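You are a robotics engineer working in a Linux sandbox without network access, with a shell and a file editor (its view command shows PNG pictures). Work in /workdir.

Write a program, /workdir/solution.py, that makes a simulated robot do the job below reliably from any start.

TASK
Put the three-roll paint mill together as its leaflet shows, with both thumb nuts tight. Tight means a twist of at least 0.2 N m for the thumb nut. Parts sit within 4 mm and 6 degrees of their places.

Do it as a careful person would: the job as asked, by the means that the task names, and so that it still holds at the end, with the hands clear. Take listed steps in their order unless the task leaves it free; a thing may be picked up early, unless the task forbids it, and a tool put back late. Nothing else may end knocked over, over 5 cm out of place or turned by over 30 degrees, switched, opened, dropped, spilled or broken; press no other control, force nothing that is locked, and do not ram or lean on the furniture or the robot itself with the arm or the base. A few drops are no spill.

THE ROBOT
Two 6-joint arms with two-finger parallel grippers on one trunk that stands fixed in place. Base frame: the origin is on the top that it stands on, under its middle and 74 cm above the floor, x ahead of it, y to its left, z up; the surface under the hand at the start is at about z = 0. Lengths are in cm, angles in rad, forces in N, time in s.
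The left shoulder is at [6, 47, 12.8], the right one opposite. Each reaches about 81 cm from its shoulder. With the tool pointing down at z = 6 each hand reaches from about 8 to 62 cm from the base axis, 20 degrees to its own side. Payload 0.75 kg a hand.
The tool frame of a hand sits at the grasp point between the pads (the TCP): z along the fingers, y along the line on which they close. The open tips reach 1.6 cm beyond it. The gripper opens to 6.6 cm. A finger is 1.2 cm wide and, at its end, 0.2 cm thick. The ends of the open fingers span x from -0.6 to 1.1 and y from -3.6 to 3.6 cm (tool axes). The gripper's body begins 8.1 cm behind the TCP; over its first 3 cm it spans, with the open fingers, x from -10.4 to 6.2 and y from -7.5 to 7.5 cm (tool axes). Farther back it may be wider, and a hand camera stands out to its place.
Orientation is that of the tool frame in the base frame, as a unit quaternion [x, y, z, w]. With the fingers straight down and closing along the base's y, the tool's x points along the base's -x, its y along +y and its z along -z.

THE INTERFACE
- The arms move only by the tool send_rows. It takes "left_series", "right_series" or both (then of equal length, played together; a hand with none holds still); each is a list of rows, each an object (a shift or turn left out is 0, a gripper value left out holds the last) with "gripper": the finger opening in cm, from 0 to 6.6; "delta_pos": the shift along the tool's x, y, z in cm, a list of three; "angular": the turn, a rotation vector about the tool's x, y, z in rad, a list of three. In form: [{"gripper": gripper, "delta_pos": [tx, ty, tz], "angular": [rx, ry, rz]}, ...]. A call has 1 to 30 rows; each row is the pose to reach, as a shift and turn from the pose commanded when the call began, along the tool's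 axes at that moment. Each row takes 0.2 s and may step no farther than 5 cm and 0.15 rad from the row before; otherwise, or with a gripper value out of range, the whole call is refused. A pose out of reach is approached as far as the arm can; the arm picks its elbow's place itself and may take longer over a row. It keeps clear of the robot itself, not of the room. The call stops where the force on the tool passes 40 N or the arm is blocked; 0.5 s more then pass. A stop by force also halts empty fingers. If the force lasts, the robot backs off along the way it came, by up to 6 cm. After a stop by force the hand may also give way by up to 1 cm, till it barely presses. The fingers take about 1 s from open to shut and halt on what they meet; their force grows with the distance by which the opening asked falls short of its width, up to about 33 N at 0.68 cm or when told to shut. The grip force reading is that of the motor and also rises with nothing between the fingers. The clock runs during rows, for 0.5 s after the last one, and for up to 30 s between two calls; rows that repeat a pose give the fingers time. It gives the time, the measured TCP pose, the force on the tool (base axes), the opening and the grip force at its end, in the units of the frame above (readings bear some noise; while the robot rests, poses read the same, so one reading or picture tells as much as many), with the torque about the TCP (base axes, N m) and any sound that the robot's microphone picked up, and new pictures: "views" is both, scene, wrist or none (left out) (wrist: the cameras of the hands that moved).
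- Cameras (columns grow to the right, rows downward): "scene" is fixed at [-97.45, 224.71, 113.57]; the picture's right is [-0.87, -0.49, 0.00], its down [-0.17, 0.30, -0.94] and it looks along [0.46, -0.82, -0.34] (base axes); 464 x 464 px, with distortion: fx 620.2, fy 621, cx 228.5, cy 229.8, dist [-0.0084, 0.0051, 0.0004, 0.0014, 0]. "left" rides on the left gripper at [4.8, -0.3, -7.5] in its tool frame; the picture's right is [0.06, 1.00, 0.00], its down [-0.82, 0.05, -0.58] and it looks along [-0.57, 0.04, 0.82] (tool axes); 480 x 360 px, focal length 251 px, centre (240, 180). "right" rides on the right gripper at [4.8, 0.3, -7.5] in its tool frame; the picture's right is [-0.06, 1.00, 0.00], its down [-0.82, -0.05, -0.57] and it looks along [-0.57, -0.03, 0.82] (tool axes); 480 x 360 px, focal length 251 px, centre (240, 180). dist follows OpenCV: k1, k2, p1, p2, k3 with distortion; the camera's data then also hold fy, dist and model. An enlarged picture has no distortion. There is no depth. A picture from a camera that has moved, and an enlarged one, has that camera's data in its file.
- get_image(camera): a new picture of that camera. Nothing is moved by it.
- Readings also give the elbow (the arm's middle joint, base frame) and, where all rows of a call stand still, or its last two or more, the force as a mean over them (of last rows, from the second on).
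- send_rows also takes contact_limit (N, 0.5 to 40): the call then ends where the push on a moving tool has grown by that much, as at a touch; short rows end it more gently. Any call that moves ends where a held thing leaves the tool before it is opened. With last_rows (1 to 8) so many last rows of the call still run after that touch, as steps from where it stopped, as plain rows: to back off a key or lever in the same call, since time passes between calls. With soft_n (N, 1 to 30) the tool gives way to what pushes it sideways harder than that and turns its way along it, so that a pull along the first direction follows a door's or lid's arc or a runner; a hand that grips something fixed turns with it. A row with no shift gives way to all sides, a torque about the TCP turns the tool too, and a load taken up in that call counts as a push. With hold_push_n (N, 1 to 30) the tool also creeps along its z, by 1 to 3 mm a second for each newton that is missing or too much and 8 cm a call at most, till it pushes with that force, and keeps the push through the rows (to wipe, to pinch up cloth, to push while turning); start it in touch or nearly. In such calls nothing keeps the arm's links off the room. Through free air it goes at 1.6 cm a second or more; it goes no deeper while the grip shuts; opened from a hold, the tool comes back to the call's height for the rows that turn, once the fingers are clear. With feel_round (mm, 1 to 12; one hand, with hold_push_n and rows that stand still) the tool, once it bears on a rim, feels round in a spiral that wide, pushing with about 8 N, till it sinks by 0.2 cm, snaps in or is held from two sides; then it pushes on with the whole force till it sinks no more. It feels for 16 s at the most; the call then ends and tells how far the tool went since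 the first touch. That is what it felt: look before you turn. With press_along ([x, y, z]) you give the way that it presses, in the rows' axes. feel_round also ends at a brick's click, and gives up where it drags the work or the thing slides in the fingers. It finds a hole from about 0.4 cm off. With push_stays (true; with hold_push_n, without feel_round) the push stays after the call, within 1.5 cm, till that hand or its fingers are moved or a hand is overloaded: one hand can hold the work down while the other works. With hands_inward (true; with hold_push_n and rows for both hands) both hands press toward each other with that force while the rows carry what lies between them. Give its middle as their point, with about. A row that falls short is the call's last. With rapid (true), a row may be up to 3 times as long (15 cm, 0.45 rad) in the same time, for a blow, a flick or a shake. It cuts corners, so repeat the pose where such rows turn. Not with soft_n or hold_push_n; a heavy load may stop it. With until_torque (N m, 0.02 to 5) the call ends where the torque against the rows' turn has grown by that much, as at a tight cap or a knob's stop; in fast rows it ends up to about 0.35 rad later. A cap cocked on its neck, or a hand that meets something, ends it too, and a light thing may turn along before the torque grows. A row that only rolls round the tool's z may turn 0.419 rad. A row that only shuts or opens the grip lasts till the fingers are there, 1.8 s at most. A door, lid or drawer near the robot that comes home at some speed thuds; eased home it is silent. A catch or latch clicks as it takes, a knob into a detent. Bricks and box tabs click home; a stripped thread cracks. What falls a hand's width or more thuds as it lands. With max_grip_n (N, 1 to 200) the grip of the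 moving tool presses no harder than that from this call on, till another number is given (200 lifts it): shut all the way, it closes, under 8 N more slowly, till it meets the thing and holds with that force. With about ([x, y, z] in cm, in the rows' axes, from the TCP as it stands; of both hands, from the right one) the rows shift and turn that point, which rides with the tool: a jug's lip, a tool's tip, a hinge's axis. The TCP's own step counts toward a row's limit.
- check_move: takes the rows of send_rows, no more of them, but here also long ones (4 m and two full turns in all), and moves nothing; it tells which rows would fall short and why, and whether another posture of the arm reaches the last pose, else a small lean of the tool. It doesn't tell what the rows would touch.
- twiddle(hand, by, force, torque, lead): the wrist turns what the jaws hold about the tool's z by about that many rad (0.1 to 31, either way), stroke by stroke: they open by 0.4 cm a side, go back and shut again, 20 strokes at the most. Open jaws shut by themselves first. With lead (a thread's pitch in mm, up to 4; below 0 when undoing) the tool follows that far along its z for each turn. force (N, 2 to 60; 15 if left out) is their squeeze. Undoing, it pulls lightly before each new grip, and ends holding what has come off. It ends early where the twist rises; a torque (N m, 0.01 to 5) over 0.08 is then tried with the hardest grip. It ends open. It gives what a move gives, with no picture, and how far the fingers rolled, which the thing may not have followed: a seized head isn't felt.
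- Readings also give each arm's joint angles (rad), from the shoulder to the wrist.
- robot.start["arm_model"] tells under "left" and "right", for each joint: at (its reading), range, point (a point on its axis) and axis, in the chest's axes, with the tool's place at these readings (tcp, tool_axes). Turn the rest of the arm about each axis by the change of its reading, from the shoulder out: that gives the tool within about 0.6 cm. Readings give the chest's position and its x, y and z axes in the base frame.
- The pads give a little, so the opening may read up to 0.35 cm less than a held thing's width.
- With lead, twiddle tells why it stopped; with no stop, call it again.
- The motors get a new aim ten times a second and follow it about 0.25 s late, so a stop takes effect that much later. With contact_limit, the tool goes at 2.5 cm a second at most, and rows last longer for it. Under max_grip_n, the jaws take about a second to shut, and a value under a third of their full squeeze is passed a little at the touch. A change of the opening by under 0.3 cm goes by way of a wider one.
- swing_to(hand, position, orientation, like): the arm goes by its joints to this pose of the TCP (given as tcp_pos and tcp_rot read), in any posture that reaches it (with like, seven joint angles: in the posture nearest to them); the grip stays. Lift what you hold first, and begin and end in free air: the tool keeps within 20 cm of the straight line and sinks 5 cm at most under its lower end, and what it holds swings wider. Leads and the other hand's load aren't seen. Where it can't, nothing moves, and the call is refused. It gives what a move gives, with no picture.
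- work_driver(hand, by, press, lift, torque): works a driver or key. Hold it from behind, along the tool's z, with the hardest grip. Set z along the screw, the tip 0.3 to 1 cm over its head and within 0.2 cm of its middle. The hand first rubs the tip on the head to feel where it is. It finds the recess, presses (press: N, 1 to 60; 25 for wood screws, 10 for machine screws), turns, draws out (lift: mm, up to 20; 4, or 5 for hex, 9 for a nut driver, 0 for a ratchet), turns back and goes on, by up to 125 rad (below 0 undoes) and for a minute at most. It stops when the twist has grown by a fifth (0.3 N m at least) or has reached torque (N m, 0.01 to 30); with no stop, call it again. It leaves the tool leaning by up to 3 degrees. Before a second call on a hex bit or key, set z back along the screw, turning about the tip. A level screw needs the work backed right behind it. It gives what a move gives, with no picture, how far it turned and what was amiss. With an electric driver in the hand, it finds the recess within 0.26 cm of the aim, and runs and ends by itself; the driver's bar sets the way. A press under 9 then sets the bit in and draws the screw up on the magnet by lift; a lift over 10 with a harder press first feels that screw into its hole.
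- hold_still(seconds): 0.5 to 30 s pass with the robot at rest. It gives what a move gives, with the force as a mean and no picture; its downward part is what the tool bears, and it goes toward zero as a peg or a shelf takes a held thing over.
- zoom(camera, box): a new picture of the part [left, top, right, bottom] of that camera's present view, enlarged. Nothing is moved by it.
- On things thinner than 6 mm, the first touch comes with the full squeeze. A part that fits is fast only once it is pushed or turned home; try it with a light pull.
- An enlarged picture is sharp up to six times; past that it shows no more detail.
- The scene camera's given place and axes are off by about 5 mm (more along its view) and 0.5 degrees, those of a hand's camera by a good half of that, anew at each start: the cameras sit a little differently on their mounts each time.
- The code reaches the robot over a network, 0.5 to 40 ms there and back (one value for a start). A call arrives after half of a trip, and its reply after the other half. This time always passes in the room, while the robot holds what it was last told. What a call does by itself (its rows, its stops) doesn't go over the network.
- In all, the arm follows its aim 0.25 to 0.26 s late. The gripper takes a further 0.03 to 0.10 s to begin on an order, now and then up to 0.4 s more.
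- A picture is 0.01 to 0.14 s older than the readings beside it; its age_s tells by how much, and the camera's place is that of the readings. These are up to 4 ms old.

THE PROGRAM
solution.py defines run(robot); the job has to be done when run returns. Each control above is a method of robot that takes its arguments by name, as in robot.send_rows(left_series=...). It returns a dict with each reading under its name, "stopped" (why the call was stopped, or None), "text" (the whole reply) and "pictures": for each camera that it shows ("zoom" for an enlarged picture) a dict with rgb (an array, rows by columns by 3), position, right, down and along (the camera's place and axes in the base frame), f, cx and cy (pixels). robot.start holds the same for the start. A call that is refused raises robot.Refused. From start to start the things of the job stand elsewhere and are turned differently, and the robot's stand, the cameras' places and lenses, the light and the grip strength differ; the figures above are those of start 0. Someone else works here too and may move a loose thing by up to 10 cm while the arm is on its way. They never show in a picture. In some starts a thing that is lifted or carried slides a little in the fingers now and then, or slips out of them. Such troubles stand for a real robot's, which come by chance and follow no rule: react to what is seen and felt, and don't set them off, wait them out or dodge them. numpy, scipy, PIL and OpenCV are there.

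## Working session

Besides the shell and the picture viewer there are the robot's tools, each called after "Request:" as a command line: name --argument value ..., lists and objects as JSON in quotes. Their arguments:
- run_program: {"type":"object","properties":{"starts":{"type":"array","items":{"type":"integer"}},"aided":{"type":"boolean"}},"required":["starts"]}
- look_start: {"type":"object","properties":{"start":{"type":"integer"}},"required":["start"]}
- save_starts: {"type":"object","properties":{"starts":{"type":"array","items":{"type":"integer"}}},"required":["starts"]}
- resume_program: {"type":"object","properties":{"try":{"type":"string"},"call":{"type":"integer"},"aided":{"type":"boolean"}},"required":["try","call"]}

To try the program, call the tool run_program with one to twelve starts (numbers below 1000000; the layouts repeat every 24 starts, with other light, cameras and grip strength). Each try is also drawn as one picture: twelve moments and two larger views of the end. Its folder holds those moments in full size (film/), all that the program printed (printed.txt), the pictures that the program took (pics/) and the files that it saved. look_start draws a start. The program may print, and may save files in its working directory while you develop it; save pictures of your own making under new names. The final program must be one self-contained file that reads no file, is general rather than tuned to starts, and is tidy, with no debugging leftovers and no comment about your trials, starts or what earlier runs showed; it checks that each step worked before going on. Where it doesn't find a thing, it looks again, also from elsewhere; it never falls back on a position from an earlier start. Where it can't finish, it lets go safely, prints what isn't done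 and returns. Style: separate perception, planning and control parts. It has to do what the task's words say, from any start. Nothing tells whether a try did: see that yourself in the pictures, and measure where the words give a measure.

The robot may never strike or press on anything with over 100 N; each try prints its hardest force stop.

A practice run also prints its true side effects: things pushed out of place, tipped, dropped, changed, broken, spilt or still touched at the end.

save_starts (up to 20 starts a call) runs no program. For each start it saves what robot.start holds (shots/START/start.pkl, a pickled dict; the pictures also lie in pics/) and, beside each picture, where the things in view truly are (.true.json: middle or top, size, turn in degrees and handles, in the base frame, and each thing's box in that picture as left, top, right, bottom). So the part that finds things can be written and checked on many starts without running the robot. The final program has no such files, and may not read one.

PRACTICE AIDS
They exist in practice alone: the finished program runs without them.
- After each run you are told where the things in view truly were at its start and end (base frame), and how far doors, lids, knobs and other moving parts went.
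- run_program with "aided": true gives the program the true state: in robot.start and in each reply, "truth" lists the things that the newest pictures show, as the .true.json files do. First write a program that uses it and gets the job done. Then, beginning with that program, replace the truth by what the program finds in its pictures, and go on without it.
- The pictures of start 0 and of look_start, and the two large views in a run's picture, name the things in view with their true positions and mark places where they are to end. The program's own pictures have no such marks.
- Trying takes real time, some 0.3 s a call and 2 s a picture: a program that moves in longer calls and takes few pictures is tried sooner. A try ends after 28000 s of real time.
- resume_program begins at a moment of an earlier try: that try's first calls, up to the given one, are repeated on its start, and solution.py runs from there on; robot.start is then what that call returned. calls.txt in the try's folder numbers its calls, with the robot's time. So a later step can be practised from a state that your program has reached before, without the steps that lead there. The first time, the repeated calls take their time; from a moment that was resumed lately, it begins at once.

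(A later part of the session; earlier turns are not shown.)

```bash
cd /workdir; cat src/i_hands.py src/j_job.py
```

```text
# ======================================================================================
# Control: taking parts and putting them in place
# ======================================================================================

NUDGES = [(0, 0), (0, 0.22), (0, -0.22), (0.22, 0), (-0.22, 0), (0, 0.42), (0, -0.42), (0.2, 0.2), (-0.2, -0.2)]


class Handler(Cell):
    """Takes, carries and puts one part at a time, and checks each of these steps."""

    def joints_at(self, arm, *tools):
        """The joints for the first of these poses that is in reach and has room."""
        room = self.room(arm)
        for tool in tools:
            joints = arm.linkage.solve(tool, 0.03)
            if joints is not None and room(joints) > -0.3:
                return joints
        raise Trouble("the %s hand has no room there" % arm.hand)

    def measure(self, arm, thing, doubt):
        """Fit a part near its place in a close look.  Returns the fit, with its pose on the bench."""
        shape, place = thing.kind.shape, self.world.place_of(thing)
        sight = arm.look(apply(place, shape.corners))
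        camera, _, camera_doubt = self.calibration.expect(sight.camera)
        guess, others = inv(camera) @ place, sight.placed(self.world.scene([thing]))
        doubt = turned_about_centre(doubt, shape, place) + carry(camera_doubt, inv(guess))
        fit = seek_shape(shape, guess, doubt, sight.views, others)
        fit.agreement = sight.agreement(shape, fit.place, others)[0]
        fit.place = camera @ fit.place
        return fit

    def follow_part(self, arm, thing, doubt):
        """Correct a loose part's place from the hand that is on its way to it."""
        fit = self.measure(arm, thing, doubt)
        if fit.score < 0.3 or fit.agreement < -0.1:
            raise Trouble("the %s does not show where it was" % thing.kind.name)
        thing.place = fit.place

    def check_hold(self, arm):
        """Make sure that the part is still between the fingers."""
        if abs(arm.opening - arm.width + 0.1) > min(0.45, 0.4 * arm.width):
            thing = arm.held
            thing.place = arm.tool @ arm.in_hand
            raise Trouble("the fingers read %.1f cm, which is not the %s" % (arm.opening, thing.kind.name))

    def fit_held(self, arm, doubt):
        """See how the part lies in the hand.  doubt is given at the fingertips, in the tool's axes."""
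        self.check_hold(arm)
        sight, mount = arm.look(), self.calibration.mount(arm.hand)
        doubt = carry(doubt, inv(arm.in_hand) @ pose((FINGER_MIDDLE, 0, 1)))
        fit = seek_shape(arm.held.kind.shape, inv(mount) @ arm.in_hand, doubt, sight.views, sight.placed(self.world.scene()))
        if fit.score > 0.3:
            arm.in_hand = mount @ fit.place
        return sight

    def take(self, thing, take):
        arm, grip = take.arm, take.grip
        self.park(arm.other)

        def tool(back=0.0):
            return thing.place @ grip.tool @ pose(-Z * back)

        self.go(arm, self.joints_at(arm, tool(HOVER), tool(RETREAT)))
        self.follow_part(arm, thing, PATTERNS[thing.kind].doubt)
        arm.settle(tool(RETREAT), 0.2)
        self.follow_part(arm, thing, PATTERNS[thing.kind].doubt / 4)
        arm.settle(tool(RETREAT), 0.2, opening=take.opening)
        for back in (1.8, 0):
            stopped = arm.settle(tool(back), 0.15, 3, stride=0.6)
            if stopped or gap(arm.tool, tool(back))[0] > 0.5:
                raise Trouble("the fingers met something on their way to the %s" % thing.kind.name)
        arm.grip(0)
        arm.held, arm.width, thing.held = thing, grip.width, True
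        arm.in_hand = shifted(inv(grip.tool), (inv(arm.tool) @ tool())[:3, 3] * (1, 0, 1))
        self.check_hold(arm)
        start = arm.tool
        for shift in take.way_out:
            arm.line(shifted(start, shift), stride=0.8)
        self.calibration.loosen(arm.hand, 0.3 * DEG)
        self.fit_held(arm, spread((0.2, 0.07, 0.2), (1.5, 4, 1.5)))

    def let_go(self, arm):
        """Open the fingers a little, draw them back, and open them fully."""
        thing = arm.held
        thing.place, thing.held, arm.held = arm.tool @ arm.in_hand, False, None
        arm.grip(min(FULL_OPENING, arm.width + RELEASE))
        self.calibration.loosen(arm.hand, 0.3 * DEG)
        self.withdraw(arm)

    def withdraw(self, arm):
        """Back an empty hand out along its fingers, till it has room to open."""
        room = Room(self.world, arm, FULL_OPENING, beside=arm.other.joints)
        for _ in range(6):
            back = arm.tool @ pose(-2 * Z)
            if room(arm.joints) > 2.0 or arm.linkage.solve(back, 0.02) is None:
                break
            arm.line(back)
        if room(arm.joints) < 0.3:
            self.park(arm)
        arm.grip(FULL_OPENING)

    def set_down(self, arm, place):
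        """Put the held part on the bench."""
        def tool(height):
            return shifted(place, height * Z) @ inv(arm.in_hand)

        self.go(arm, self.joints_at(arm, tool(5), tool(3)))
        self.fit_held(arm, SLIDE)
        arm.settle(tool(1.5), 0.3)
        arm.line(tool(-0.7), stride=0.3, pressing=True)
        self.let_go(arm)

    def bring(self, arm, seat):
        """Carry the held part to the start of its way in, and see where the frame is from there."""
        way = self.calibration.frame()[:3, :3] @ arm.held.kind.way_in
        sideways = way * (1, 1, 0) / 2

        def tool(shift):
            return shifted(self.calibration.frame() @ seat @ inv(arm.in_hand), way + shift)

        self.go(arm, self.joints_at(arm, *(tool(sideways + height * Z) for height in (8, 6, 4, 2, 0.5))))
        for _ in range(2):
            self.fit_frame(arm, self.fit_held(arm, SLIDE), 0.3)
            arm.settle(tool(sideways), 0.2)

    def press(self, arm, aim, way, depth):
        """Move along -way till `depth` past the aim, or till the part is held up."""
        height = (arm.tool - aim)[:3, 3] @ way
        while height > -depth and (arm.tool - aim)[:3, 3] @ way - height < 1.4:
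            height = max(height - 1.2, -depth)
            if arm.line(shifted(aim, height * way), stride=0.4, pressing=True):
                break

    def misfit(self, kind, place, seat):
        """How far a part is from a seat: along its way in, across it, and by what angle."""
        local = inv(self.calibration.frame()) @ place
        shift, way = apply(local, kind.shape.centre) - apply(seat, kind.shape.centre), unit(kind.way_in)
        turn = rotvec((inv(seat) @ local)[:3, :3])
        return shift @ way, np.linalg.norm(np.cross(shift, way)), np.linalg.norm(turn * kind.matters)

    def push_home(self, arm, seat, short):
        """Push the held part to its seat, a little to one side or another where it is held up."""
        kind = arm.held.kind
        for nudge in NUDGES:
            frame = self.calibration.frame()
            way = frame[:3, :3] @ kind.way_in
            aside = frame[:3, :3] @ (nudge[0] * X + nudge[1] * np.cross(unit(kind.way_in), X))
            aim = shifted(frame @ seat @ inv(arm.in_hand), aside)
            arm.settle(shifted(aim, way), 0.12)
            self.press(arm, shifted(aim, short * unit(way)), unit(way), 0.6 if short > 0.35 else 1.0)
            self.fit_held(arm, SLIDE / 4)
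            left, across, angle = self.misfit(kind, arm.tool @ arm.in_hand, seat)
            if left < short + (0.75 if short > 0.35 else 0.35) and across < 0.5 and angle < 6 * DEG:
                return
            arm.line(shifted(aim, way), stride=0.8)
            self.fit_frame(arm, self.fit_held(arm, SLIDE / 4), 0.3)
        raise Trouble("the %s does not go into its place" % kind.name)

    def check_seated(self, arm, thing):
        """Look at a part that was let go in its seat; if it is not there, it counts as loose again."""
        seat = thing.seat
        for spin in (0, 1.3, -1.3):
            if self.visit(arm, apply(self.calibration.frame(), seat[:3, 3]), 20, spin):
                self.fit_frame(arm, arm.look(), 0.3)
                fit = self.measure(arm, thing, spread(0.3, 3))
                left, across, angle = self.misfit(thing.kind, fit.place, seat)
                if fit.score > 0.3:
                    if abs(left) < 0.35 and across < 0.4 and angle < 5 * DEG:
                        return
                    thing.place = fit.place
        thing.seat = None
        raise Trouble("the %s does not sit in its place" % thing.kind.name)

    def seat(self, arm, transfer):
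        thing = arm.held
        self.bring(arm, transfer.seat)
        if thing.kind is NUT:
            self.screw_on(arm, transfer.seat)
        else:
            self.push_home(arm, transfer.seat, transfer.short)
        thing.seat = transfer.seat
        self.let_go(arm)
        self.check_seated(arm, thing)

    def stroke(self, arm, hold, height, roll, **options):
        """Turn the hand about a point of it, which stays at a height over the stud, to a wrist angle."""
        path, angles = [], np.linspace(arm.joints[5], roll, 2 + int(abs(roll - arm.joints[5]) / 0.12))
        for angle in angles[1:] if len(angles) > 2 else angles:
            path.append(plan_twist(arm.linkage, shifted(self.stud, height * Z), hold, angle))
        return arm.follow(path, **options)

    def screw_on(self, arm, seat):
        """Start the held nut on its stud, run it down stroke by stroke, and tighten it."""
        frame = self.calibration.frame()
        for nudge in NUDGES:
            self.stud = shifted(frame @ pose(seat[:3, 3]), frame[:3, :3] @ (*nudge, 0))
            hold = inv(arm.in_hand)
            self.stroke(arm, hold, 2.2, -SWING)
            self.fit_frame(arm, self.fit_held(arm, SLIDE / 4), 0.3)
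            frame, hold = self.calibration.frame(), inv(arm.in_hand)
            self.stud = shifted(frame @ pose(seat[:3, 3]), frame[:3, :3] @ (*nudge, 0))
            arm.settle(arm.linkage.tool(plan_twist(arm.linkage, shifted(self.stud, 1.4 * Z), hold, -SWING)), 0.1)
            self.stroke(arm, hold, 0.8, -SWING, pressing=True)
            self.stroke(arm, hold, 0.2, -SWING, pressing=True)
            self.stroke(arm, hold, 0.4, SWING, pressing=True)
            low = arm.tool[2, 3]
            arm.line(shifted(arm.tool, 0.9 * Z), pressing=True)
            self.check_hold(arm)
            if arm.tool[2, 3] - low < 0.35:
                break
        else:
            raise Trouble("the thumb nut does not take on its stud")
        arm.line(shifted(arm.tool, (low - arm.tool[2, 3]) * Z))
        self.stud, hold = frame @ pose(seat[:3, 3]), pose(rotation=DOWN) @ pose((-FINGER_MIDDLE, 0, -FINGERTIP))
        for _ in range(12):
            arm.grip(3.8)
            self.stroke(arm, hold, 0.7, -SWING)
            arm.grip(0)
            self.check_hold(arm)
            stopped = self.stroke(arm, hold, 0.65, SWING - 0.4, until_torque=0.3)
            if (stopped or arm.twist > 0.22) and self.tightness(arm) > TIGHT:
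                return
        raise Trouble("the thumb nut does not get tight")

    def tightness(self, arm):
        """The twist that the nut bears when the hand turns on by a little, less the wrist's friction."""
        twists = []
        for _ in range(3):
            arm.send([{"angular": [0, 0, 0.05]}] * 3)
            twists.append(arm.twist)
        arm.send([{"angular": [0, 0, -0.05]}] * 3)
        return sorted(twists)[1] - WRIST_FRICTION


SLIDE = spread((0.25, 0.05, 0.25), (1, 4, 1))
SWING, TIGHT, WRIST_FRICTION = 2.62, 0.22, 0.07
# ======================================================================================
# Control: the leaflet's steps
# ======================================================================================


class Job(Handler):
    ATTEMPTS = 6

    def prepare(self):
        sights = self.calibrate(self.right) + self.calibrate(self.left)
        self.survey(sights + self.scan())

    def pick_part(self, kind, seat):
        """The loose part of a kind that lies handiest; if none is known, the bench is searched again."""
        for spin in (1.2, -1.2, 0):
            if self.world.loose(kind):
                goal = (self.calibration.frame() @ seat)[:3, 3]
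                return min(self.world.loose(kind), key=lambda thing: np.linalg.norm(thing.centre - goal))
            self.survey(self.scan(spin))
        raise Trouble("no %s is to be seen" % kind.name)

    def relay(self, thing, seat):
        """Move a loose part to a better place on the bench."""
        transfer = plan_relay(self.world, self.arms, thing, seat)
        if transfer is None:
            raise Trouble("no hand can get at the %s" % thing.kind.name)
        self.take(thing, transfer.take)
        self.set_down(transfer.take.arm, transfer.place)

    def clear_frame(self):
        for thing in self.world.loose():
            if on_frame(self.world, thing):
                self.locate(self.nearest_arm(thing.centre), thing)
                self.relay(thing, thing.kind.seats[0])

    def mount(self, kind, seat):
        """Bring a part of a kind to a seat."""
        thing = self.pick_part(kind, seat)
        for _ in range(3):
            self.locate(self.nearest_arm(thing.centre), thing)
            transfer = plan_transfer(self.world, self.arms, thing, seat)
            if transfer:
                self.take(thing, transfer.take)
                self.seat(transfer.take.arm, transfer)
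                return
            self.relay(thing, seat)
        raise Trouble("no hand can bring the %s to its place" % kind.name)

    def recover(self):
        """After a trouble: put down what is held, and free the hands."""
        for arm in self.arms:
            thing = arm.held
            if thing:
                try:
                    self.check_hold(arm)
                except Trouble:
                    self.let_go(arm)
                    continue
                grip = Grip(Z, Y, Z, 0, arm.width)
                grip.tool = inv(arm.in_hand)
                arm.line(shifted(arm.tool, 3 * Z))
                transfer = plan_set_down(self.world, self.arms, thing, thing.kind.seats[0], [Take(arm, grip, 0, [], 0)])
                if transfer is None:
                    raise Trouble("there is no place to put the %s down" % thing.kind.name)
                self.set_down(arm, transfer.place)
            else:
                self.withdraw(arm)

    def persist(self, step, *arguments):
        for attempt in range(1, self.ATTEMPTS + 1):
            try:
                return step(*arguments)
            except Trouble as trouble:
                print("Trouble:", trouble)
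                self.recover()
                if attempt == self.ATTEMPTS:
                    raise

    def assemble(self):
        self.prepare()
        self.persist(self.clear_frame)
        for kind in LEAFLET_ORDER:
            for seat in kind.seats:
                self.persist(self.mount, kind, seat)
                print("In place:", kind.name)
        for arm in self.arms:
            self.park(arm)


def run(robot):
    Job(robot).assemble()
```

```bash
cd /workdir; cat src/a_head.py src/c_models.py src/c_parts.py
```

```text
"""Assemble the three-roll paint mill with a two-armed robot.

Lengths are in cm and angles in rad.  Poses are 4 x 4 matrices.

  Geometry    poses and small helpers
  Models      the shapes of the mill, its parts and the fingers
  Perception  edge fits of these shapes to the pictures of the hand cameras
  Planning    arm kinematics, collision checks and the choice of grasps
  Control     arm motion, picking and placing, and the leaflet's steps
"""
import functools
import itertools

import cv2
import numpy as np
from scipy import ndimage
from scipy.spatial import ConvexHull
from scipy.spatial.distance import cdist
from scipy.spatial.transform import Rotation


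class Trouble(Exception):
    """A step did not work; the message says what was seen or felt."""


# ======================================================================================
# Geometry
# ======================================================================================

X, Y, Z = np.eye(3)
DEG = np.pi / 180


def unit(v):
    v = np.asarray(v, float)
    return v / (np.linalg.norm(v, axis=-1, keepdims=True) + 1e-12)


def skew(v):
    return np.array([[0, -v[2], v[1]], [v[2], 0, -v[0]], [-v[1], v[0], 0.0]])


def rot(vector):
    """The rotation matrix of a rotation vector."""
    angle = np.sqrt(np.dot(vector, vector))
    if angle < 1e-9:
        return np.eye(3)
    k = skew(np.asarray(vector) / angle)
    return np.eye(3) + np.sin(angle) * k + (1 - np.cos(angle)) * k @ k


def rotvec(matrix):
    """The rotation vector of a rotation matrix."""
    v = 0.5 * np.array([matrix[2, 1] - matrix[1, 2], matrix[0, 2] - matrix[2, 0], matrix[1, 0] - matrix[0, 1]])
    sine, cosine = np.sqrt(v @ v), 0.5 * (matrix[0, 0] + matrix[1, 1] + matrix[2, 2] - 1)
    if cosine < -0.99:
        return Rotation.from_matrix(matrix).as_rotvec()
    return v * (np.arctan2(sine, cosine) / sine) if sine > 1e-9 else v


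def pose(position=(0, 0, 0), rotation=None):
    out = np.eye(4)
    out[:3, 3] = position
    if rotation is not None:
        out[:3, :3] = rotation
    return out


def inv(p):
    return pose(-p[:3, :3].T @ p[:3, 3], p[:3, :3].T)


def apply(p, points):
    return np.asarray(points, float) @ p[:3, :3].T + p[:3, 3]


def shifted(p, shift):
    """The pose moved along the outer axes."""
    return pose(p[:3, 3] + shift, p[:3, :3])


def to_pose(step):
    """The pose of a six-vector (shift, rotation vector)."""
    return pose(step[:3], rot(step[3:]))


def to_step(p):
    return np.concatenate([p[:3, 3], rotvec(p[:3, :3])])


def between(a, b, share):
    """The pose that lies this share of the way from a to b."""
    return a @ to_pose(share * to_step(inv(a) @ b))


def gap(a, b):
    """Distance and angle between two poses."""
    step = to_step(inv(a) @ b)
    return np.linalg.norm(step[:3]), np.linalg.norm(step[3:])


def adjoint(p):
    """Carries a small step in the axes of p over to the outer axes."""
    r = p[:3, :3]
    return np.block([[r, skew(p[:3, 3]) @ r], [np.zeros((3, 3)), r]])


def spread(shift, turn_deg):
    """Covariance of a small step, from one or three deviations each of shift and turn."""
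    return np.diag(np.concatenate([np.ones(3) * shift, np.ones(3) * np.asarray(turn_deg) * DEG]) ** 2)


def carry(covariance, p):
    """A covariance given in the axes of p, in the outer axes."""
    a = adjoint(p)
    return a @ covariance @ a.T


def wrap(angle, period=2 * np.pi):
    return (angle + period / 2) % period - period / 2


def heading(p):
    return np.arctan2(p[1, 0], p[0, 0])


# The mill's own axes: the origin is on the bench under the middle slot, x runs from the front
# (chute) to the rear (drive shaft), y to the side away from the crank, z up.
PITCH, SLOT, CHEEK_IN, CHEEK_OUT, CHEEK_TOP, ROLL_HEIGHT = 4.1, 0.645, 4.85, 6.41, 9.62, 7.16
STUD_X, PIN_X, COMB_Y, COMB_TOP = -2.05, 2.265, 5.63, 10.38
DRIVE = np.array([8.0, -8.87, 7.19])
CHUTE_PIN, CHUTE_SLOPE = np.array([-7.035, 0, 5.87]), 29 * DEG


def frame_shape():
    solids = [box((-11.55, 9.86), (-8.49, 8.49), (0, 1), BLUE),
              box((-10.67, -10.24), (-3.1, 3.1), (1, 3.3), BLUE, 0.5),
              Cylinder(1, -3.1, 3.1, 0.22, BLUE, (-10.455, 0, 3.35), 0.5),
              Cylinder(1, -CHEEK_IN, CHEEK_IN, 0.69, STEEL, DRIVE),
              Cylinder(1, -CHEEK_OUT, -6.76, 0.69, STEEL, DRIVE, 0),
              Cylinder(1, -6.76, -7.66, 1.27, BRASS, DRIVE, 0.2),
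              Cylinder(1, -7.66, DRIVE[1], 0.89, STEEL, DRIVE),
              box(DRIVE[0] + np.array([-0.48, 0.48]), (DRIVE[1], -11.03), DRIVE[2] + np.array([-0.48, 0.48]), STEEL)]
    stations = [-8.51, -7.48, -6.59, -5.81] + [x + side for x in (-PITCH, 0, PITCH) for side in (-SLOT, SLOT)]
    stations += [5.77, 9.42]
    heights = [7.08, 5.47, 7.08] + [CHEEK_TOP, 6.56] * 3 + [CHEEK_TOP, 8.52]
    for side in (-1, 1):
        solids += [box(xs, (side * CHEEK_IN, side * CHEEK_OUT), (1, top), BLUE)
                   for xs, top in zip(itertools.pairwise(stations), heights)]
        solids += [Cylinder(2, CHEEK_TOP, 11.17, 0.4, STEEL, (STUD_X, side * COMB_Y, 0))]
        solids += [Cylinder(2, 1, 1.45, 0.485, STEEL, (x, side * 7.55, 0), 0.3) for x in (-10.08, 8.8)]
    return Shape(solids)


def roll_shape(left_gear, right_gear):
    """A roll along y.  A gear is (radius, material) or None."""
    solids = [Cylinder(1, -4.5, 4.5, 2.0, GRANITE), Cylinder(1, -4.6, 4.6, 1.89, STEEL)]
    for side, gear in ((1, left_gear), (-1, right_gear)):
        solids.append(Cylinder(1, side * 4.6, side * (7.7 if gear else 6.6), 0.6, STEEL))
        if gear:
            solids.append(Cylinder(1, side * 6.74, side * 7.53, *gear, trust=0.4))
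    return Shape(solids)


def comb_shape():
    return Shape([box((-5.6, 5.6), (-0.8, 0.8), (1.84, 2.6), BLUE),
                  Cylinder(2, 2.6, 3.66, 0.3, STEEL, (PIN_X, 0, 0), 2.0),
                  Cylinder(2, 2.6, 2.61, 0.48, HOLE, (STUD_X, 0, 0), 2.0)]
                 + [box((x - 0.555, x + 0.555), (-0.795, 0.795), (0, 1.84), BRASS) for x in (-PITCH, 0, PITCH)])


def nut_shape():
    return Shape([Cylinder(2, 0.45, 1.5, 1.25, BRASS), Cylinder(2, 0, 0.45, 0.8, BRASS, trust=0.3),
                  Cylinder(2, 1.5, 1.51, 0.445, HOLE)])


def hopper_shape():
    wall, length, low, high, top = 0.235, 4.35, 1.49, 2.3, 4.0
    solids = []
    for s in (-1, 1):
        solids += [prism(1, wall - length, length - wall,
                         [(s * low, 0), (s * (low - wall), 0), (s * high, top), (s * (high - wall), top)], SHEET),
                   prism(1, s * (length - wall), s * length, [(-low, 0), (low, 0), (-high, top), (high, top)], SHEET),
                   box((-0.89, 0.89), (s * length, s * 6.5), (1.13, 1.39), SHEET),
                   Cylinder(2, 1.39, 1.4, 0.4, HOLE, (0, s * COMB_Y, 0))]
    return Shape(solids)


def chute_shape():
    """The origin is on the axis of the pins."""
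    solids = [box((-7.0, 0.8), (-4.5, 4.5), (-0.42, -0.11), SHEET)]
    for s in (-1, 1):
        solids += [box((-7.0, 0.39), (s * 4.22, s * 4.5), (-0.11, 1.39), SHEET), Cylinder(1, s * 4.5, s * 6.6, 0.4, STEEL)]
    return Shape(solids)


def crank_shape():
    """The origin is in the hub's inner face; y points toward the mill and the arm hangs down."""
    return Shape([Cylinder(1, -2.0, 0, 1.1, BLUE), box((-0.6, 0.6), (-0.88, -0.21), (-4.97, -0.9), BLUE),
                  Cylinder(1, -4.7, -0.88, 0.77, WOOD, (0, 0, -4.43), 0.4),
                  box((-0.56, 0.56), (-2.01, 0.01), (-0.56, 0.56), HOLE, 0.5)])


def post_shape():
    """The wooden post on which the crank waits, in the crank's axes."""
    return Shape([box((-0.89, 0.89), (0.02, 1.38), (-6.48, 1.5), WOOD), box((-2, 2), (-1.2, 2), (-7.25, -6.48), WOOD)])


FRAME, POST = frame_shape(), post_shape()

# The hand, in the tool's axes.  A finger is given by its sections: z, x from and to, and y from
# and to, measured outward from the pad.
FULL_OPENING, FINGERTIP, FINGER_MIDDLE = 6.6, 1.6, 0.4
FINGER_SECTIONS = [(FINGERTIP, 0.0, 0.98, -0.03, 0.12), (-2.0, -1.6, 1.58, 0.46, 2.07), (-3.3, -2.2, 2.3, 0.6, 2.8),
                   (-4.7, -2.8, 2.8, 0.75, 3.0), (-7.3, -2.4, 2.2, 0.9, 3.0)]
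HAND_BODY = Shape([box((-2.4, 3.3), (-7.6, 7.6), (-10, -7.2), BLACK), box((3.3, 6.2), (-1.3, 1.3), (-9.6, -7.3), BLACK),
                   box((-10.5, -3), (-2.8, 2.8), (-14.2, -9.2), BLACK), box((-3.2, 3), (-3, 3), (-20, -10), BLACK)])


@functools.lru_cache(None)
def finger_shape(opening):
    solids = []
    for side in (-1, 1):
        rings = [[(x, side * (opening / 2 + y), z) for x in (x0, x1) for y in (y0, y1)]
                 for z, x0, x1, y0, y1 in FINGER_SECTIONS]
        solids += [Polyhedron(a + b, BLACK, trust=float(a is rings[0])) for a, b in itertools.pairwise(rings)]
    return Shape(solids)


@functools.lru_cache(None)
def hand_points(opening):
    """Points on the fingers and the gripper's body, for collision checks.  The fingers' shape is
    generous, for masking them in pictures; they are a tenth slimmer."""
    fingers = finger_shape(opening)
    fine, coarse = fingers.wire(0.45), fingers.wire(1.2)
    points = np.vstack([fine[fine[:, 2] > -2], coarse[coarse[:, 2] <= -2]])
    points[:, 1] = 0.9 * points[:, 1] + 0.05 * opening * np.sign(points[:, 1])
    return np.vstack([points, HAND_BODY.wire(2.0)])
DOWN = np.diag([-1.0, 1.0, -1.0])


class Grip:
    """A way to hold a part: the tool's pose in the part's axes, the width held, and a cost."""

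    def __init__(self, point, closing, approach, depth, width, lean=0.0, cost=0.0, mounts=True):
        """The fingertips reach `depth` past the point, and lean about the line on which they close.
        A grip that does not serve to mount the part serves to move it on the bench."""
        axes = np.column_stack([np.cross(closing, approach), closing, approach]) @ rot(Y * lean)
        self.tool = pose(point, axes) @ pose((-FINGER_MIDDLE, 0, depth - FINGERTIP))
        self.width, self.cost, self.mounts = width, cost + abs(lean), mounts


class Kind:
    """A kind of part.

    seats     its places in the mill, in the order of the leaflet
    turns     the turns that leave it as it is
    grips     the ways to hold it
    way_in    from where it is pushed to its seat, in the mill's axes
    fall      how far above its seat it may be let go
    """

    def __init__(self, name, shape, seats, turns, grips, way_in, fall=0.0):
        self.name, self.shape, self.seats, self.turns, self.grips = name, shape, seats, turns, grips
        self.way_in, self.fall, self.points = np.array(way_in, float), fall, shape.wire(0.8)
        self.matters = 1 - np.abs(unit(rotvec(turns[1][:3, :3]))) if len(turns) > 2 else np.ones(3)


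def turns_about(axis, degrees):
    return [pose(rotation=rot(axis * angle * DEG)) for angle in degrees]


def roll_kind(name, left_gear, right_gear, slot, balance):
    grips = [Grip(Y * balance, turn[:3, 0] * side, -turn[:3, 2], 0.7, 4.0, lean * DEG, 1.5 * abs(turn[0, 2]))
             for turn in turns_about(Y, (0, -15, 15, -30, 30)) for side in (-1, 1)
             for lean in (0, -15, 15, -28, 28, -38, 38)]
    return Kind(name, roll_shape(left_gear, right_gear), [pose((slot * PITCH, 0, ROLL_HEIGHT))],
                turns_about(Y, (0, -15, 15, -30, 30)), grips, (0, 0, 5.8), 1.9)


TWO_GEAR_ROLL = roll_kind("two-gear roll", (2.72, BLACK), (1.46, BRASS), 0, 0.4)
BRASS_GEAR_ROLL = roll_kind("brass-gear roll", None, (2.72, BRASS), 1, -0.7)
BLACK_GEAR_ROLL = roll_kind("black-gear roll", (1.46, BLACK), None, -1, 0.3)
COMB = Kind("bearing comb", comb_shape(), [pose((0, y, COMB_TOP - 2.6)) for y in (COMB_Y, -COMB_Y)], [pose()],
            [Grip((x, 0, 2.25), Y * side, -Z, 0.38, 1.6, lean * DEG, 0.5 * (side * x < 0) + 0.2 * (x < 0))
             for x in (2.1, -2.05) for side in (-1, 1) for lean in (0, -15, 15, -30, 30)], (0, 0, 2.6), 0.3)
NUT = Kind("thumb nut", nut_shape(), [pose((STUD_X, y, COMB_TOP)) for y in (COMB_Y, -COMB_Y)],
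           turns_about(Z, range(0, 360, 30)),
           [Grip((0, 0, 1.0), turn[:3, 1], -Z, 0.7 - abs(lean) / 200, 2.56, lean * DEG, mounts=lean == 0)
            for turn in turns_about(Z, range(0, 360, 30)) for lean in (0, -20, 20, -40, 40)], (0, 0, 1.6))
HOPPER = Kind("hopper", hopper_shape(), [pose((PIN_X, 0, COMB_TOP - 1.14))], turns_about(Z, (0, 180)),
              [Grip((0, side * 1.5, 3.9), X * side, -Z, 0.8, 4.6, lean * DEG)
               for side in (-1, 1) for lean in (0, -15, 15, -30, 30)], (0, 0, 2.0))
CHUTE = Kind("apron chute", chute_shape(), [pose(CHUTE_PIN, rot(-Y * CHUTE_SLOPE))], [pose()],
             [Grip((-3.8, wall * 4.36, 0.7), Y * side, -Z, 0.5, 0.28, lean * DEG)
              for wall in (-1, 1) for side in (-1, 1) for lean in (0, -15, 15, -30, 30)], (0, 0, 3.3))
CRANK = Kind("crank", crank_shape(), [pose(DRIVE)], [pose()],
             [Grip((0, -1.0, 0), X * side, -Z, 0.6, 2.2, lean * DEG, 0.5 * (side < 0))
              for side in (-1, 1) for lean in (0, -15, 15)], (0, -2.9, 0))
ROLLS = [TWO_GEAR_ROLL, BRASS_GEAR_ROLL, BLACK_GEAR_ROLL]
LEAFLET_ORDER = [*ROLLS, COMB, NUT, HOPPER, CHUTE, CRANK]

# What else the arms must keep off: the robot's own mast and arm bases, and the walls of the room's
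# corner, which are given in the mill's axes.
TRUNK = Shape([Cylinder(2, 0, 8.5, 4.7, BLACK),
               Polyhedron([(x + dx, y, z) for x, z in ((0, 8), (-16, 60)) for dx in (-2.5, 2.5) for y in (-2.5, 2.5)],
                          BLACK)])
ARM_BASE = Shape([Cylinder(2, -12.8, -11.8, 10.5, BLACK), Cylinder(2, -11.8, 4, 6.8, BLACK),
                  box((-19, 0), (-5.5, 5.5), (-12.8, -4.5), BLACK)])
WALLS = Shape([box((-200, 200), (-100, -60.5), (0, 200), TABLE), box((43, 100), (-200, 200), (0, 200), TABLE)])

# The leaflet leans back from its foot, which runs along y, and stands on a flap.
BOARD = Shape([prism(1, -21, 21, [(0, 0), (13.3, 26.5), (13.6, 26.5), (0.3, 0)], PAPER)])
LEAFLET = Shape([prism(1, -21, 21, [(0, 0), (13.3, 26.5), (19.3, 0)], PAPER)])
CRANK_ON_POST = Shape(CRANK.shape.solids + POST.solids)
```

```bash
cd /workdir; cat src/g_arm.py src/h_eyes.py src/e_kinematics.py
```

```text
# ======================================================================================
# Control: one arm
# ======================================================================================


class Arm:
    """Moves one arm along paths of true joint angles.

    Friction makes each joint trail its command by up to PLAY, on the side it last moved to; that
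    slack is tracked and added to the commands."""

    PLAY = np.array([6, 11, 5, 2, 2, 4]) * 1e-3
    ROW_SHIFT, ROW_TURN = 4.5, 0.14

    def __init__(self, robot, hand, calibration):
        self.robot, self.hand, self.calibration, self.linkage = robot, hand, calibration, calibration.linkages[hand]
        self.other, self.slack, self.gains = None, np.zeros(6), white_balance([robot.start["pictures"][hand]])
        self.held, self.in_hand, self.width = None, None, 0.0
        self.parking = self.linkage.solve(pose(self.linkage.shoulder + (28, 0, 19), DOWN))
        self.read(robot.start)

    def read(self, reply):
        self.reading = self.linkage.signs * np.delete(reply[self.hand + "_joint angles"], 2)
        self.opening, self.reply = reply[self.hand + "_grip_width"], reply
        self.twist = reply[self.hand + "_wrist_torque"][2]

    @property
    def joints(self):
        return self.reading + self.calibration.offsets(self.hand)

    @property
    def tool(self):
        return self.linkage.tool(self.joints)

    def load_points(self):
        return apply(self.in_hand, self.held.kind.points) if self.held else None

    def load_scene(self):
        return [(self.held.kind.shape, self.tool @ self.in_hand)] if self.held else []

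    def send(self, rows, **options):
        self.read(self.robot.send_rows(**{self.hand + "_series": rows}, **options))
        return self.reply["stopped"]

    def follow(self, path, opening=None, pressing=False, **options):
        """Play a path of joint vectors.  Where the tool may press on something, the lag that it
        leaves is kept in mind, so that the next move takes it back.  Returns why it stopped."""
        slack, last, aims = self.slack.clip(-self.PLAY, self.PLAY), self.joints, []
        for joints in path:
            moving = np.abs(joints - last) > 8e-4
            slack, last = np.where(moving, np.sign(joints - last) * self.PLAY, slack), np.where(moving, joints, last)
            aims.append(joints - self.calibration.offsets(self.hand) + slack)
        command, steps = self.reading + self.slack, []
        for a, b in itertools.pairwise([command] + aims):
            shift, turn = gap(self.linkage.tool(a), self.linkage.tool(b))
            steps += list(np.linspace(a, b, 2 + int(max(shift / self.ROW_SHIFT, turn / self.ROW_TURN) * 1.05))[1:])
        steps, stopped = steps + steps[-1:], None
        while steps and not stopped:
            origin = inv(self.linkage.tool(command))
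            rows = [to_step(origin @ self.linkage.tool(joints)) for joints in steps[:20]]
            stopped = self.send([{"delta_pos": row[:3].tolist(), "angular": row[3:].tolist(),
                                  **({} if opening is None else {"gripper": opening})} for row in rows], **options)
            command, steps = steps[:20][-1], steps[20:]
        self.slack = np.zeros(6) if stopped else command - self.reading
        if not pressing:
            self.slack = self.slack.clip(-self.PLAY, self.PLAY)
        return stopped

    def line(self, target, stride=1.5, **options):
        """Go straight to a pose."""
        start = self.tool
        shift, turn = gap(start, target)
        shares = np.linspace(0, 1, 2 + int(max(shift, 20 * turn) / stride))[1:]
        path = [self.linkage.solve(between(start, target, share)) for share in shares]
        if any(joints is None for joints in path):
            raise Trouble("a straight move leads out of the arm's reach")
        return self.follow(path, **options)

    def settle(self, target, tolerance, tries=4, **options):
        """Go straight to a pose in free air, and correct what is left."""
        for _ in range(tries):
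            stopped = self.line(target, **options)
            shift, turn = gap(self.tool, target)
            if stopped or (shift < tolerance and turn < 0.1 * tolerance):
                break
        return stopped

    def travel(self, waypoints, stride=4.0, **options):
        path = np.vstack([joint_line(a, b, stride) for a, b in itertools.pairwise([self.joints] + waypoints)])
        eased = [(2 * self.joints + path[0]) / 3] + list(path[:-1])
        return self.follow(eased + [(eased[-1] + 2 * path[-1]) / 3, path[-1]], **options)

    def grip(self, opening, **options):
        return self.send([{"gripper": opening}] * 3, **options)

    def look(self, points=None, sight=None, masked=True):
        """A picture, and an enlarged one of the part of it where some points should be."""
        fingers = (finger_shape(round(self.opening, 1)), inv(self.calibration.mount(self.hand))) if masked else None
        if sight is None:
            view = View(self.robot.get_image(camera=self.hand)["pictures"][self.hand], self.gains, fingers)
            sight = Sight(self.hand, self.reading, self.calibration, view)
        if points is not None:
            whole = sight.views[0]
            size = np.array(whole.clear.shape[::-1])
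            pixels = whole.project(apply(inv(sight.camera()), points)).clip(0, size)
            extent = size * np.clip((np.ptp(pixels, axis=0) + 16) / size, 0.2, 0.6).max()
            corner = ((pixels.min(0) + pixels.max(0) - extent) / 2).clip(0, size - extent).astype(int)
            steps = int(extent[0] / 4) * np.array([4, 3])
            picture = self.robot.zoom(camera=self.hand, box=[*corner.tolist(), *(corner + steps).tolist()])
            sight.views.append(View(picture["pictures"]["zoom"], self.gains, fingers))
        return sight

    def balance(self, sights):
        """Set the camera's white balance from some sights, and return them with it applied."""
        views = [sight.views[0] for sight in sights]
        if len(views) > 2:
            self.gains = white_balance([view.picture for view in views])
        return [Sight(self.hand, sight.reading, self.calibration, View(view.picture, self.gains, view.fingers))
                for sight, view in zip(sights, views)]
# ======================================================================================
# Control: looking
# ======================================================================================

BENCH = ((0, 72), (-66, 42))


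class Cell:
    """Both arms and what is known of the bench: moves that keep off things, and looks."""

    def __init__(self, robot):
        self.calibration = Calibration(robot.start, ("left", "right"))
        self.world = World(self.calibration)
        self.left, self.right = self.arms = [Arm(robot, hand, self.calibration) for hand in ("left", "right")]
        self.left.other, self.right.other = self.right, self.left

    def room(self, arm, without=()):
        return Room(self.world, arm, load=arm.load_points(), without=without, beside=arm.other.joints)

    def go(self, arm, joints):
        route = plan_route(self.room(arm), arm.joints, joints)
        if route is None:
            raise Trouble("there is no free way for the %s arm" % arm.hand)
        stopped = arm.travel(route, 3.0 if arm.held else 4.5)
        if stopped:
            raise Trouble("the %s arm was stopped on its way: %s" % (arm.hand, stopped))

    def park(self, arm):
        if np.abs(arm.parking - arm.joints).max() > 0.15:
            self.go(arm, arm.parking)

    def visit(self, arm, point, distance, spin=0.0, lean=0.0):
        """Bring an arm's camera to look at a point.  Returns whether it can."""
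        self.park(arm.other)
        joints = plan_viewpoint(self.room(arm), self.calibration.mount(arm.hand), np.array(point), distance, spin, lean)
        if joints is not None:
            self.go(arm, joints)
        return joints is not None

    def nearest_arm(self, point):
        return min(self.arms, key=lambda arm: np.linalg.norm(arm.linkage.shoulder - point))

    def fit_fingers(self, arm):
        """Learn where the camera sits on its hand from the fingertips in its picture."""
        fingers = finger_shape(round(arm.opening, 1))
        sight = arm.look(apply(arm.tool, fingers.corners[fingers.corners[:, 2] > 0]), masked=False)

        def sighting(state):
            return inv(self.calibration.mount(arm.hand, state))

        guess, _, doubt = self.calibration.expect(sighting)
        fit = fit_shape(fingers, guess, doubt, sight.views, reaches=(14, 8, 4))
        if fit.score > 0.4:
            self.calibration.learn(sighting, fit)

    def fit_frame(self, arm, sight, least=0.45, seen_at=None):
        """Learn the arm's errors from a sight of the frame.  Returns whether the frame was seen."""
        def sighting(state):
            return inv(sight.camera(state)) @ self.calibration.frame(state)

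        self.calibration.loosen(arm.hand, Calibration.DRIFT)
        guess, _, doubt = self.calibration.expect(sighting)
        others = sight.placed(self.world.scene([FRAME]) + arm.load_scene())
        if seen_at is None:
            fit = seek_shape(FRAME, guess, doubt, sight.views, others)
        else:
            fit = fit_shape(FRAME, guess, doubt, sight.views, others, inv(sight.camera()) @ seen_at)
        if fit.score > least and fit.count > 40:
            self.calibration.learn(sighting, fit)
            return True
        return False

    def find_frame(self, arm):
        """Look for the frame, first in the middle of the bench."""
        for y, x, spin in itertools.product((-5, -20, 10), (32, 20), (0, 1.2)):
            point = apply(self.calibration.frame(), (0, 0, 0)) if self.world.frame_found else (x, y, 0)
            if self.visit(arm, point, 36, spin):
                sight = arm.look()
                finding = FRAME_PATTERN.search([sight], ((10, 56), (-35, 25)), self.world.robot)
                if finding:
                    if not self.world.frame_found:
                        self.calibration.place_frame(finding.place)
                    if self.fit_frame(arm, sight, seen_at=finding.place):
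                        self.world.frame_found = True
                        return
        raise Trouble("the %s camera does not find the frame" % arm.hand)

    def calibrate(self, arm):
        """Look at the frame from several postures.  Returns the sights."""
        self.fit_fingers(arm)
        self.find_frame(arm)
        sights = []
        for spin, lean in ((0, 0), (1.6, 0.3), (-1.6, 0.3), (0.4, 0.55), (-0.8, -0.3), (2.4, 0), (0, 0.3)):
            if len(sights) < 5 and self.visit(arm, apply(self.calibration.frame(), (0, 0, 5)), 27, spin, lean):
                sight = arm.look()
                if self.fit_frame(arm, sight):
                    sights.append(sight)
        if len(sights) < 3:
            raise Trouble("the %s camera does not make out the frame" % arm.hand)
        return sights

    def scan(self, spin=0.0):
        """Sights of the whole bench."""
        sights = []
        for row, y in enumerate((29, 10, -9, -28, -45)):
            for x in (-18, 2, 22)[::1 - 2 * (row % 2)]:
                point = apply(self.calibration.frame(), (x, y, 0))
                arm = self.nearest_arm(point)
                if self.visit(arm, point, 38, spin):
                    sights.append(arm.look())
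        return sights

    def note_find(self, thing, finding):
        thing.place = finding.place
        if thing.kind is CRANK:
            self.world.post = finding.place

    def survey(self, sights):
        """Find the leaflet, the loose parts and the clutter anew, in sights of the whole bench."""
        world = self.world
        sights = [sight for arm in self.arms for sight in arm.balance([s for s in sights if s.hand == arm.hand])]
        world.things = [thing for thing in world.things if thing not in world.loose()]
        board = BOARD_PATTERN.search(sights, ((40, 85), BENCH[1]), world.scene([LEAFLET]), count=1)
        world.leaflet = board.place if board else world.leaflet
        for kind, pattern in PATTERNS.items():
            for _ in range(len(kind.seats) - sum(thing.kind is kind for thing in world.things)):
                finding = pattern.search(sights, BENCH, world.scene([POST] * (kind is CRANK)))
                if finding:
                    world.things.append(Thing(kind, finding.place))
                    self.note_find(world.things[-1], finding)
        world.clutter = Clutter(sights, BENCH, world.scene())

    def refind(self, thing, sights, reach):
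        """Look for a loose part round the place where it was.  Returns whether it was found."""
        scene = self.world.scene([thing] + [POST] * (thing.kind is CRANK))
        finding = PATTERNS[thing.kind].search(sights, around(thing.centre, reach), scene, [thing.place], 3)
        if finding:
            self.note_find(thing, finding)
        return bool(finding)

    def locate(self, arm, thing):
        """Take a nearer look at a loose part and its neighbours, and look round if it has been moved."""
        sights = []
        for distance, spin in ((24, 0), (24, 1.3), (36, -1.3), (36, 0.6)):
            if self.visit(arm, thing.centre, distance, spin):
                sights.append(arm.look(apply(thing.place, thing.kind.shape.corners)))
            if len(sights) > 1 and self.refind(thing, sights[-2:], 16):
                for other in self.world.loose():
                    if other is not thing and np.linalg.norm(other.centre - thing.centre) < 16:
                        self.refind(other, sights[-2:], 14)
                return
        self.world.things.remove(thing)
        raise Trouble("the %s is not where it was" % thing.kind.name)
# ======================================================================================
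# Planning: the arm's kinematics and their calibration
# ======================================================================================

UPPER_ARM, FOREARM, HAND_LENGTH = np.array([5.955, 0, 30.0]), 30.0, 19.97


class Linkage:
    """One arm's six joints.  The angles are the robot's, with the left arm's signs turned round."""

    def __init__(self, start, hand):
        model = start["arm_model"][hand]
        self.shoulder = np.array(start["chest position"]) + np.array(model["point"][1]) @ start["chest axes"]
        side = 1 if hand == "right" else -1
        self.signs = np.array([side, 1, 1, side, 1, side])
        self.low, self.high = np.delete(np.array(model["range"]), 2, 0).T

    def chain(self, joints):
        """The corner of the upper arm, the elbow, the wrist and the tool's pose."""
        upper = rot(Z * joints[0]) @ rot(Y * joints[1])
        fore = upper @ rot(Y * joints[2])
        hand = fore @ rot(Z * joints[3]) @ rot(Y * joints[4]) @ rot(Z * joints[5])
        elbow = self.shoulder + upper @ UPPER_ARM
        wrist = elbow + FOREARM * fore[:, 2]
        return elbow - UPPER_ARM[0] * upper[:, 0], elbow, wrist, pose(wrist + HAND_LENGTH * hand[:, 2], hand)

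    def tool(self, joints):
        return self.chain(joints)[3]

    def solve(self, tool, margin=0.0, roll_free=False):
        """The joints for a pose, with the elbow up and the wrist bent down, or None."""
        wrist = tool[:3, 3] - HAND_LENGTH * tool[:3, 2] - self.shoulder
        upper, crook = np.linalg.norm(UPPER_ARM), np.arctan2(UPPER_ARM[0], UPPER_ARM[2])
        cosine = (wrist @ wrist - upper ** 2 - FOREARM ** 2) / (2 * upper * FOREARM)
        if abs(cosine) >= 1:
            return None
        bend, turn = np.arccos(cosine), np.arctan2(wrist[1], wrist[0])
        lift = (np.arctan2(np.hypot(wrist[0], wrist[1]), wrist[2]) - crook
                - np.arctan2(FOREARM * np.sin(bend), upper + FOREARM * cosine))
        rest = (rot(Z * turn) @ rot(Y * (lift + bend + crook))).T @ tool[:3, :3]
        joints = np.array([turn, lift, bend + crook, np.arctan2(rest[1, 2], rest[0, 2]),
                           np.arccos(np.clip(rest[2, 2], -1, 1)), np.arctan2(rest[2, 1], -rest[2, 0])])
        in_range = ((joints > self.low + margin) & (joints < self.high - margin))[:6 - roll_free].all()
        well_posed = bend > 0.15 + 2 * margin and joints[4] > 0.2 + margin and abs(joints[3]) < 1.8 - margin
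        return joints if in_range and well_posed else None


class Calibration:
    """A Kalman filter for what the readings miss: each arm's joint offsets and camera mount, and
    the place of the bolted frame, which is the landmark that they are learnt from."""

    OFFSET_SPREAD = np.array([1, 1, 1, 2.5, 2.5, 2.5]) * DEG
    DRIFT = 0.03 * DEG
    LOOK_NOISE = spread(0.03, 0.1)

    def __init__(self, start, hands):
        self.linkages = {hand: Linkage(start, hand) for hand in hands}
        self.first = {hand: 3 + 12 * k for k, hand in enumerate(hands)}
        self.mounts = {hand: inv(reading_pose(start, hand)) @ camera_pose(start["pictures"][hand]) for hand in hands}
        arm_spread = np.r_[self.OFFSET_SPREAD, [0.3] * 3, [0.3 * DEG] * 3]
        self.state = np.zeros(3 + 12 * len(hands))
        self.covariance = np.diag(np.r_[3, 3, 0.3, np.tile(arm_spread, len(hands))] ** 2)

    def offsets(self, hand):
        return self.state[self.first[hand]:][:6]

    def mount(self, hand, state=None):
        state = self.state if state is None else state
        return self.mounts[hand] @ to_pose(state[self.first[hand] + 6:][:6])

    def camera(self, hand, reading, state=None):
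        state = self.state if state is None else state
        return self.linkages[hand].tool(reading + state[self.first[hand]:][:6]) @ self.mount(hand, state)

    def frame(self, state=None):
        x, y, yaw = (self.state if state is None else state)[:3]
        return pose((x, y, 0), rot(Z * yaw))

    def place_frame(self, frame):
        self.state[:3] = frame[0, 3], frame[1, 3], heading(frame)

    def loosen(self, hand, amount):
        """Allow for a change of the offsets, as a new load or posture brings it."""
        index = self.first[hand] + np.arange(6)
        self.covariance[index, index] += np.square(amount)

    def expect(self, sighting):
        """A pose that depends on the state, its derivative and its covariance."""
        middle = sighting(self.state)
        slope = np.column_stack([to_step(inv(middle) @ sighting(self.state + 1e-5 * unit_step)) / 1e-5
                                 for unit_step in np.eye(len(self.state))])
        return middle, slope, slope @ self.covariance @ slope.T + carry(self.LOOK_NOISE, inv(middle))

    def learn(self, sighting, fit):
        """Take in a fit of such a pose that had the expected one as its prior."""
        prior = self.state.copy()
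        for _ in range(3):
            middle, slope, doubt = self.expect(sighting)
            gain = self.covariance @ slope.T @ np.linalg.inv(doubt)
            self.state = prior + gain @ (to_step(inv(middle) @ fit.place) + slope @ (self.state - prior))
        values, vectors = np.linalg.eigh(self.covariance - gain @ (doubt - fit.covariance) @ gain.T)
        self.covariance = vectors * np.maximum(values, 1e-10) @ vectors.T


def reading_pose(reply, hand):
    return pose(reply[hand + "_tcp_pos"], Rotation.from_quat(reply[hand + "_tcp_rot"]).as_matrix())
```

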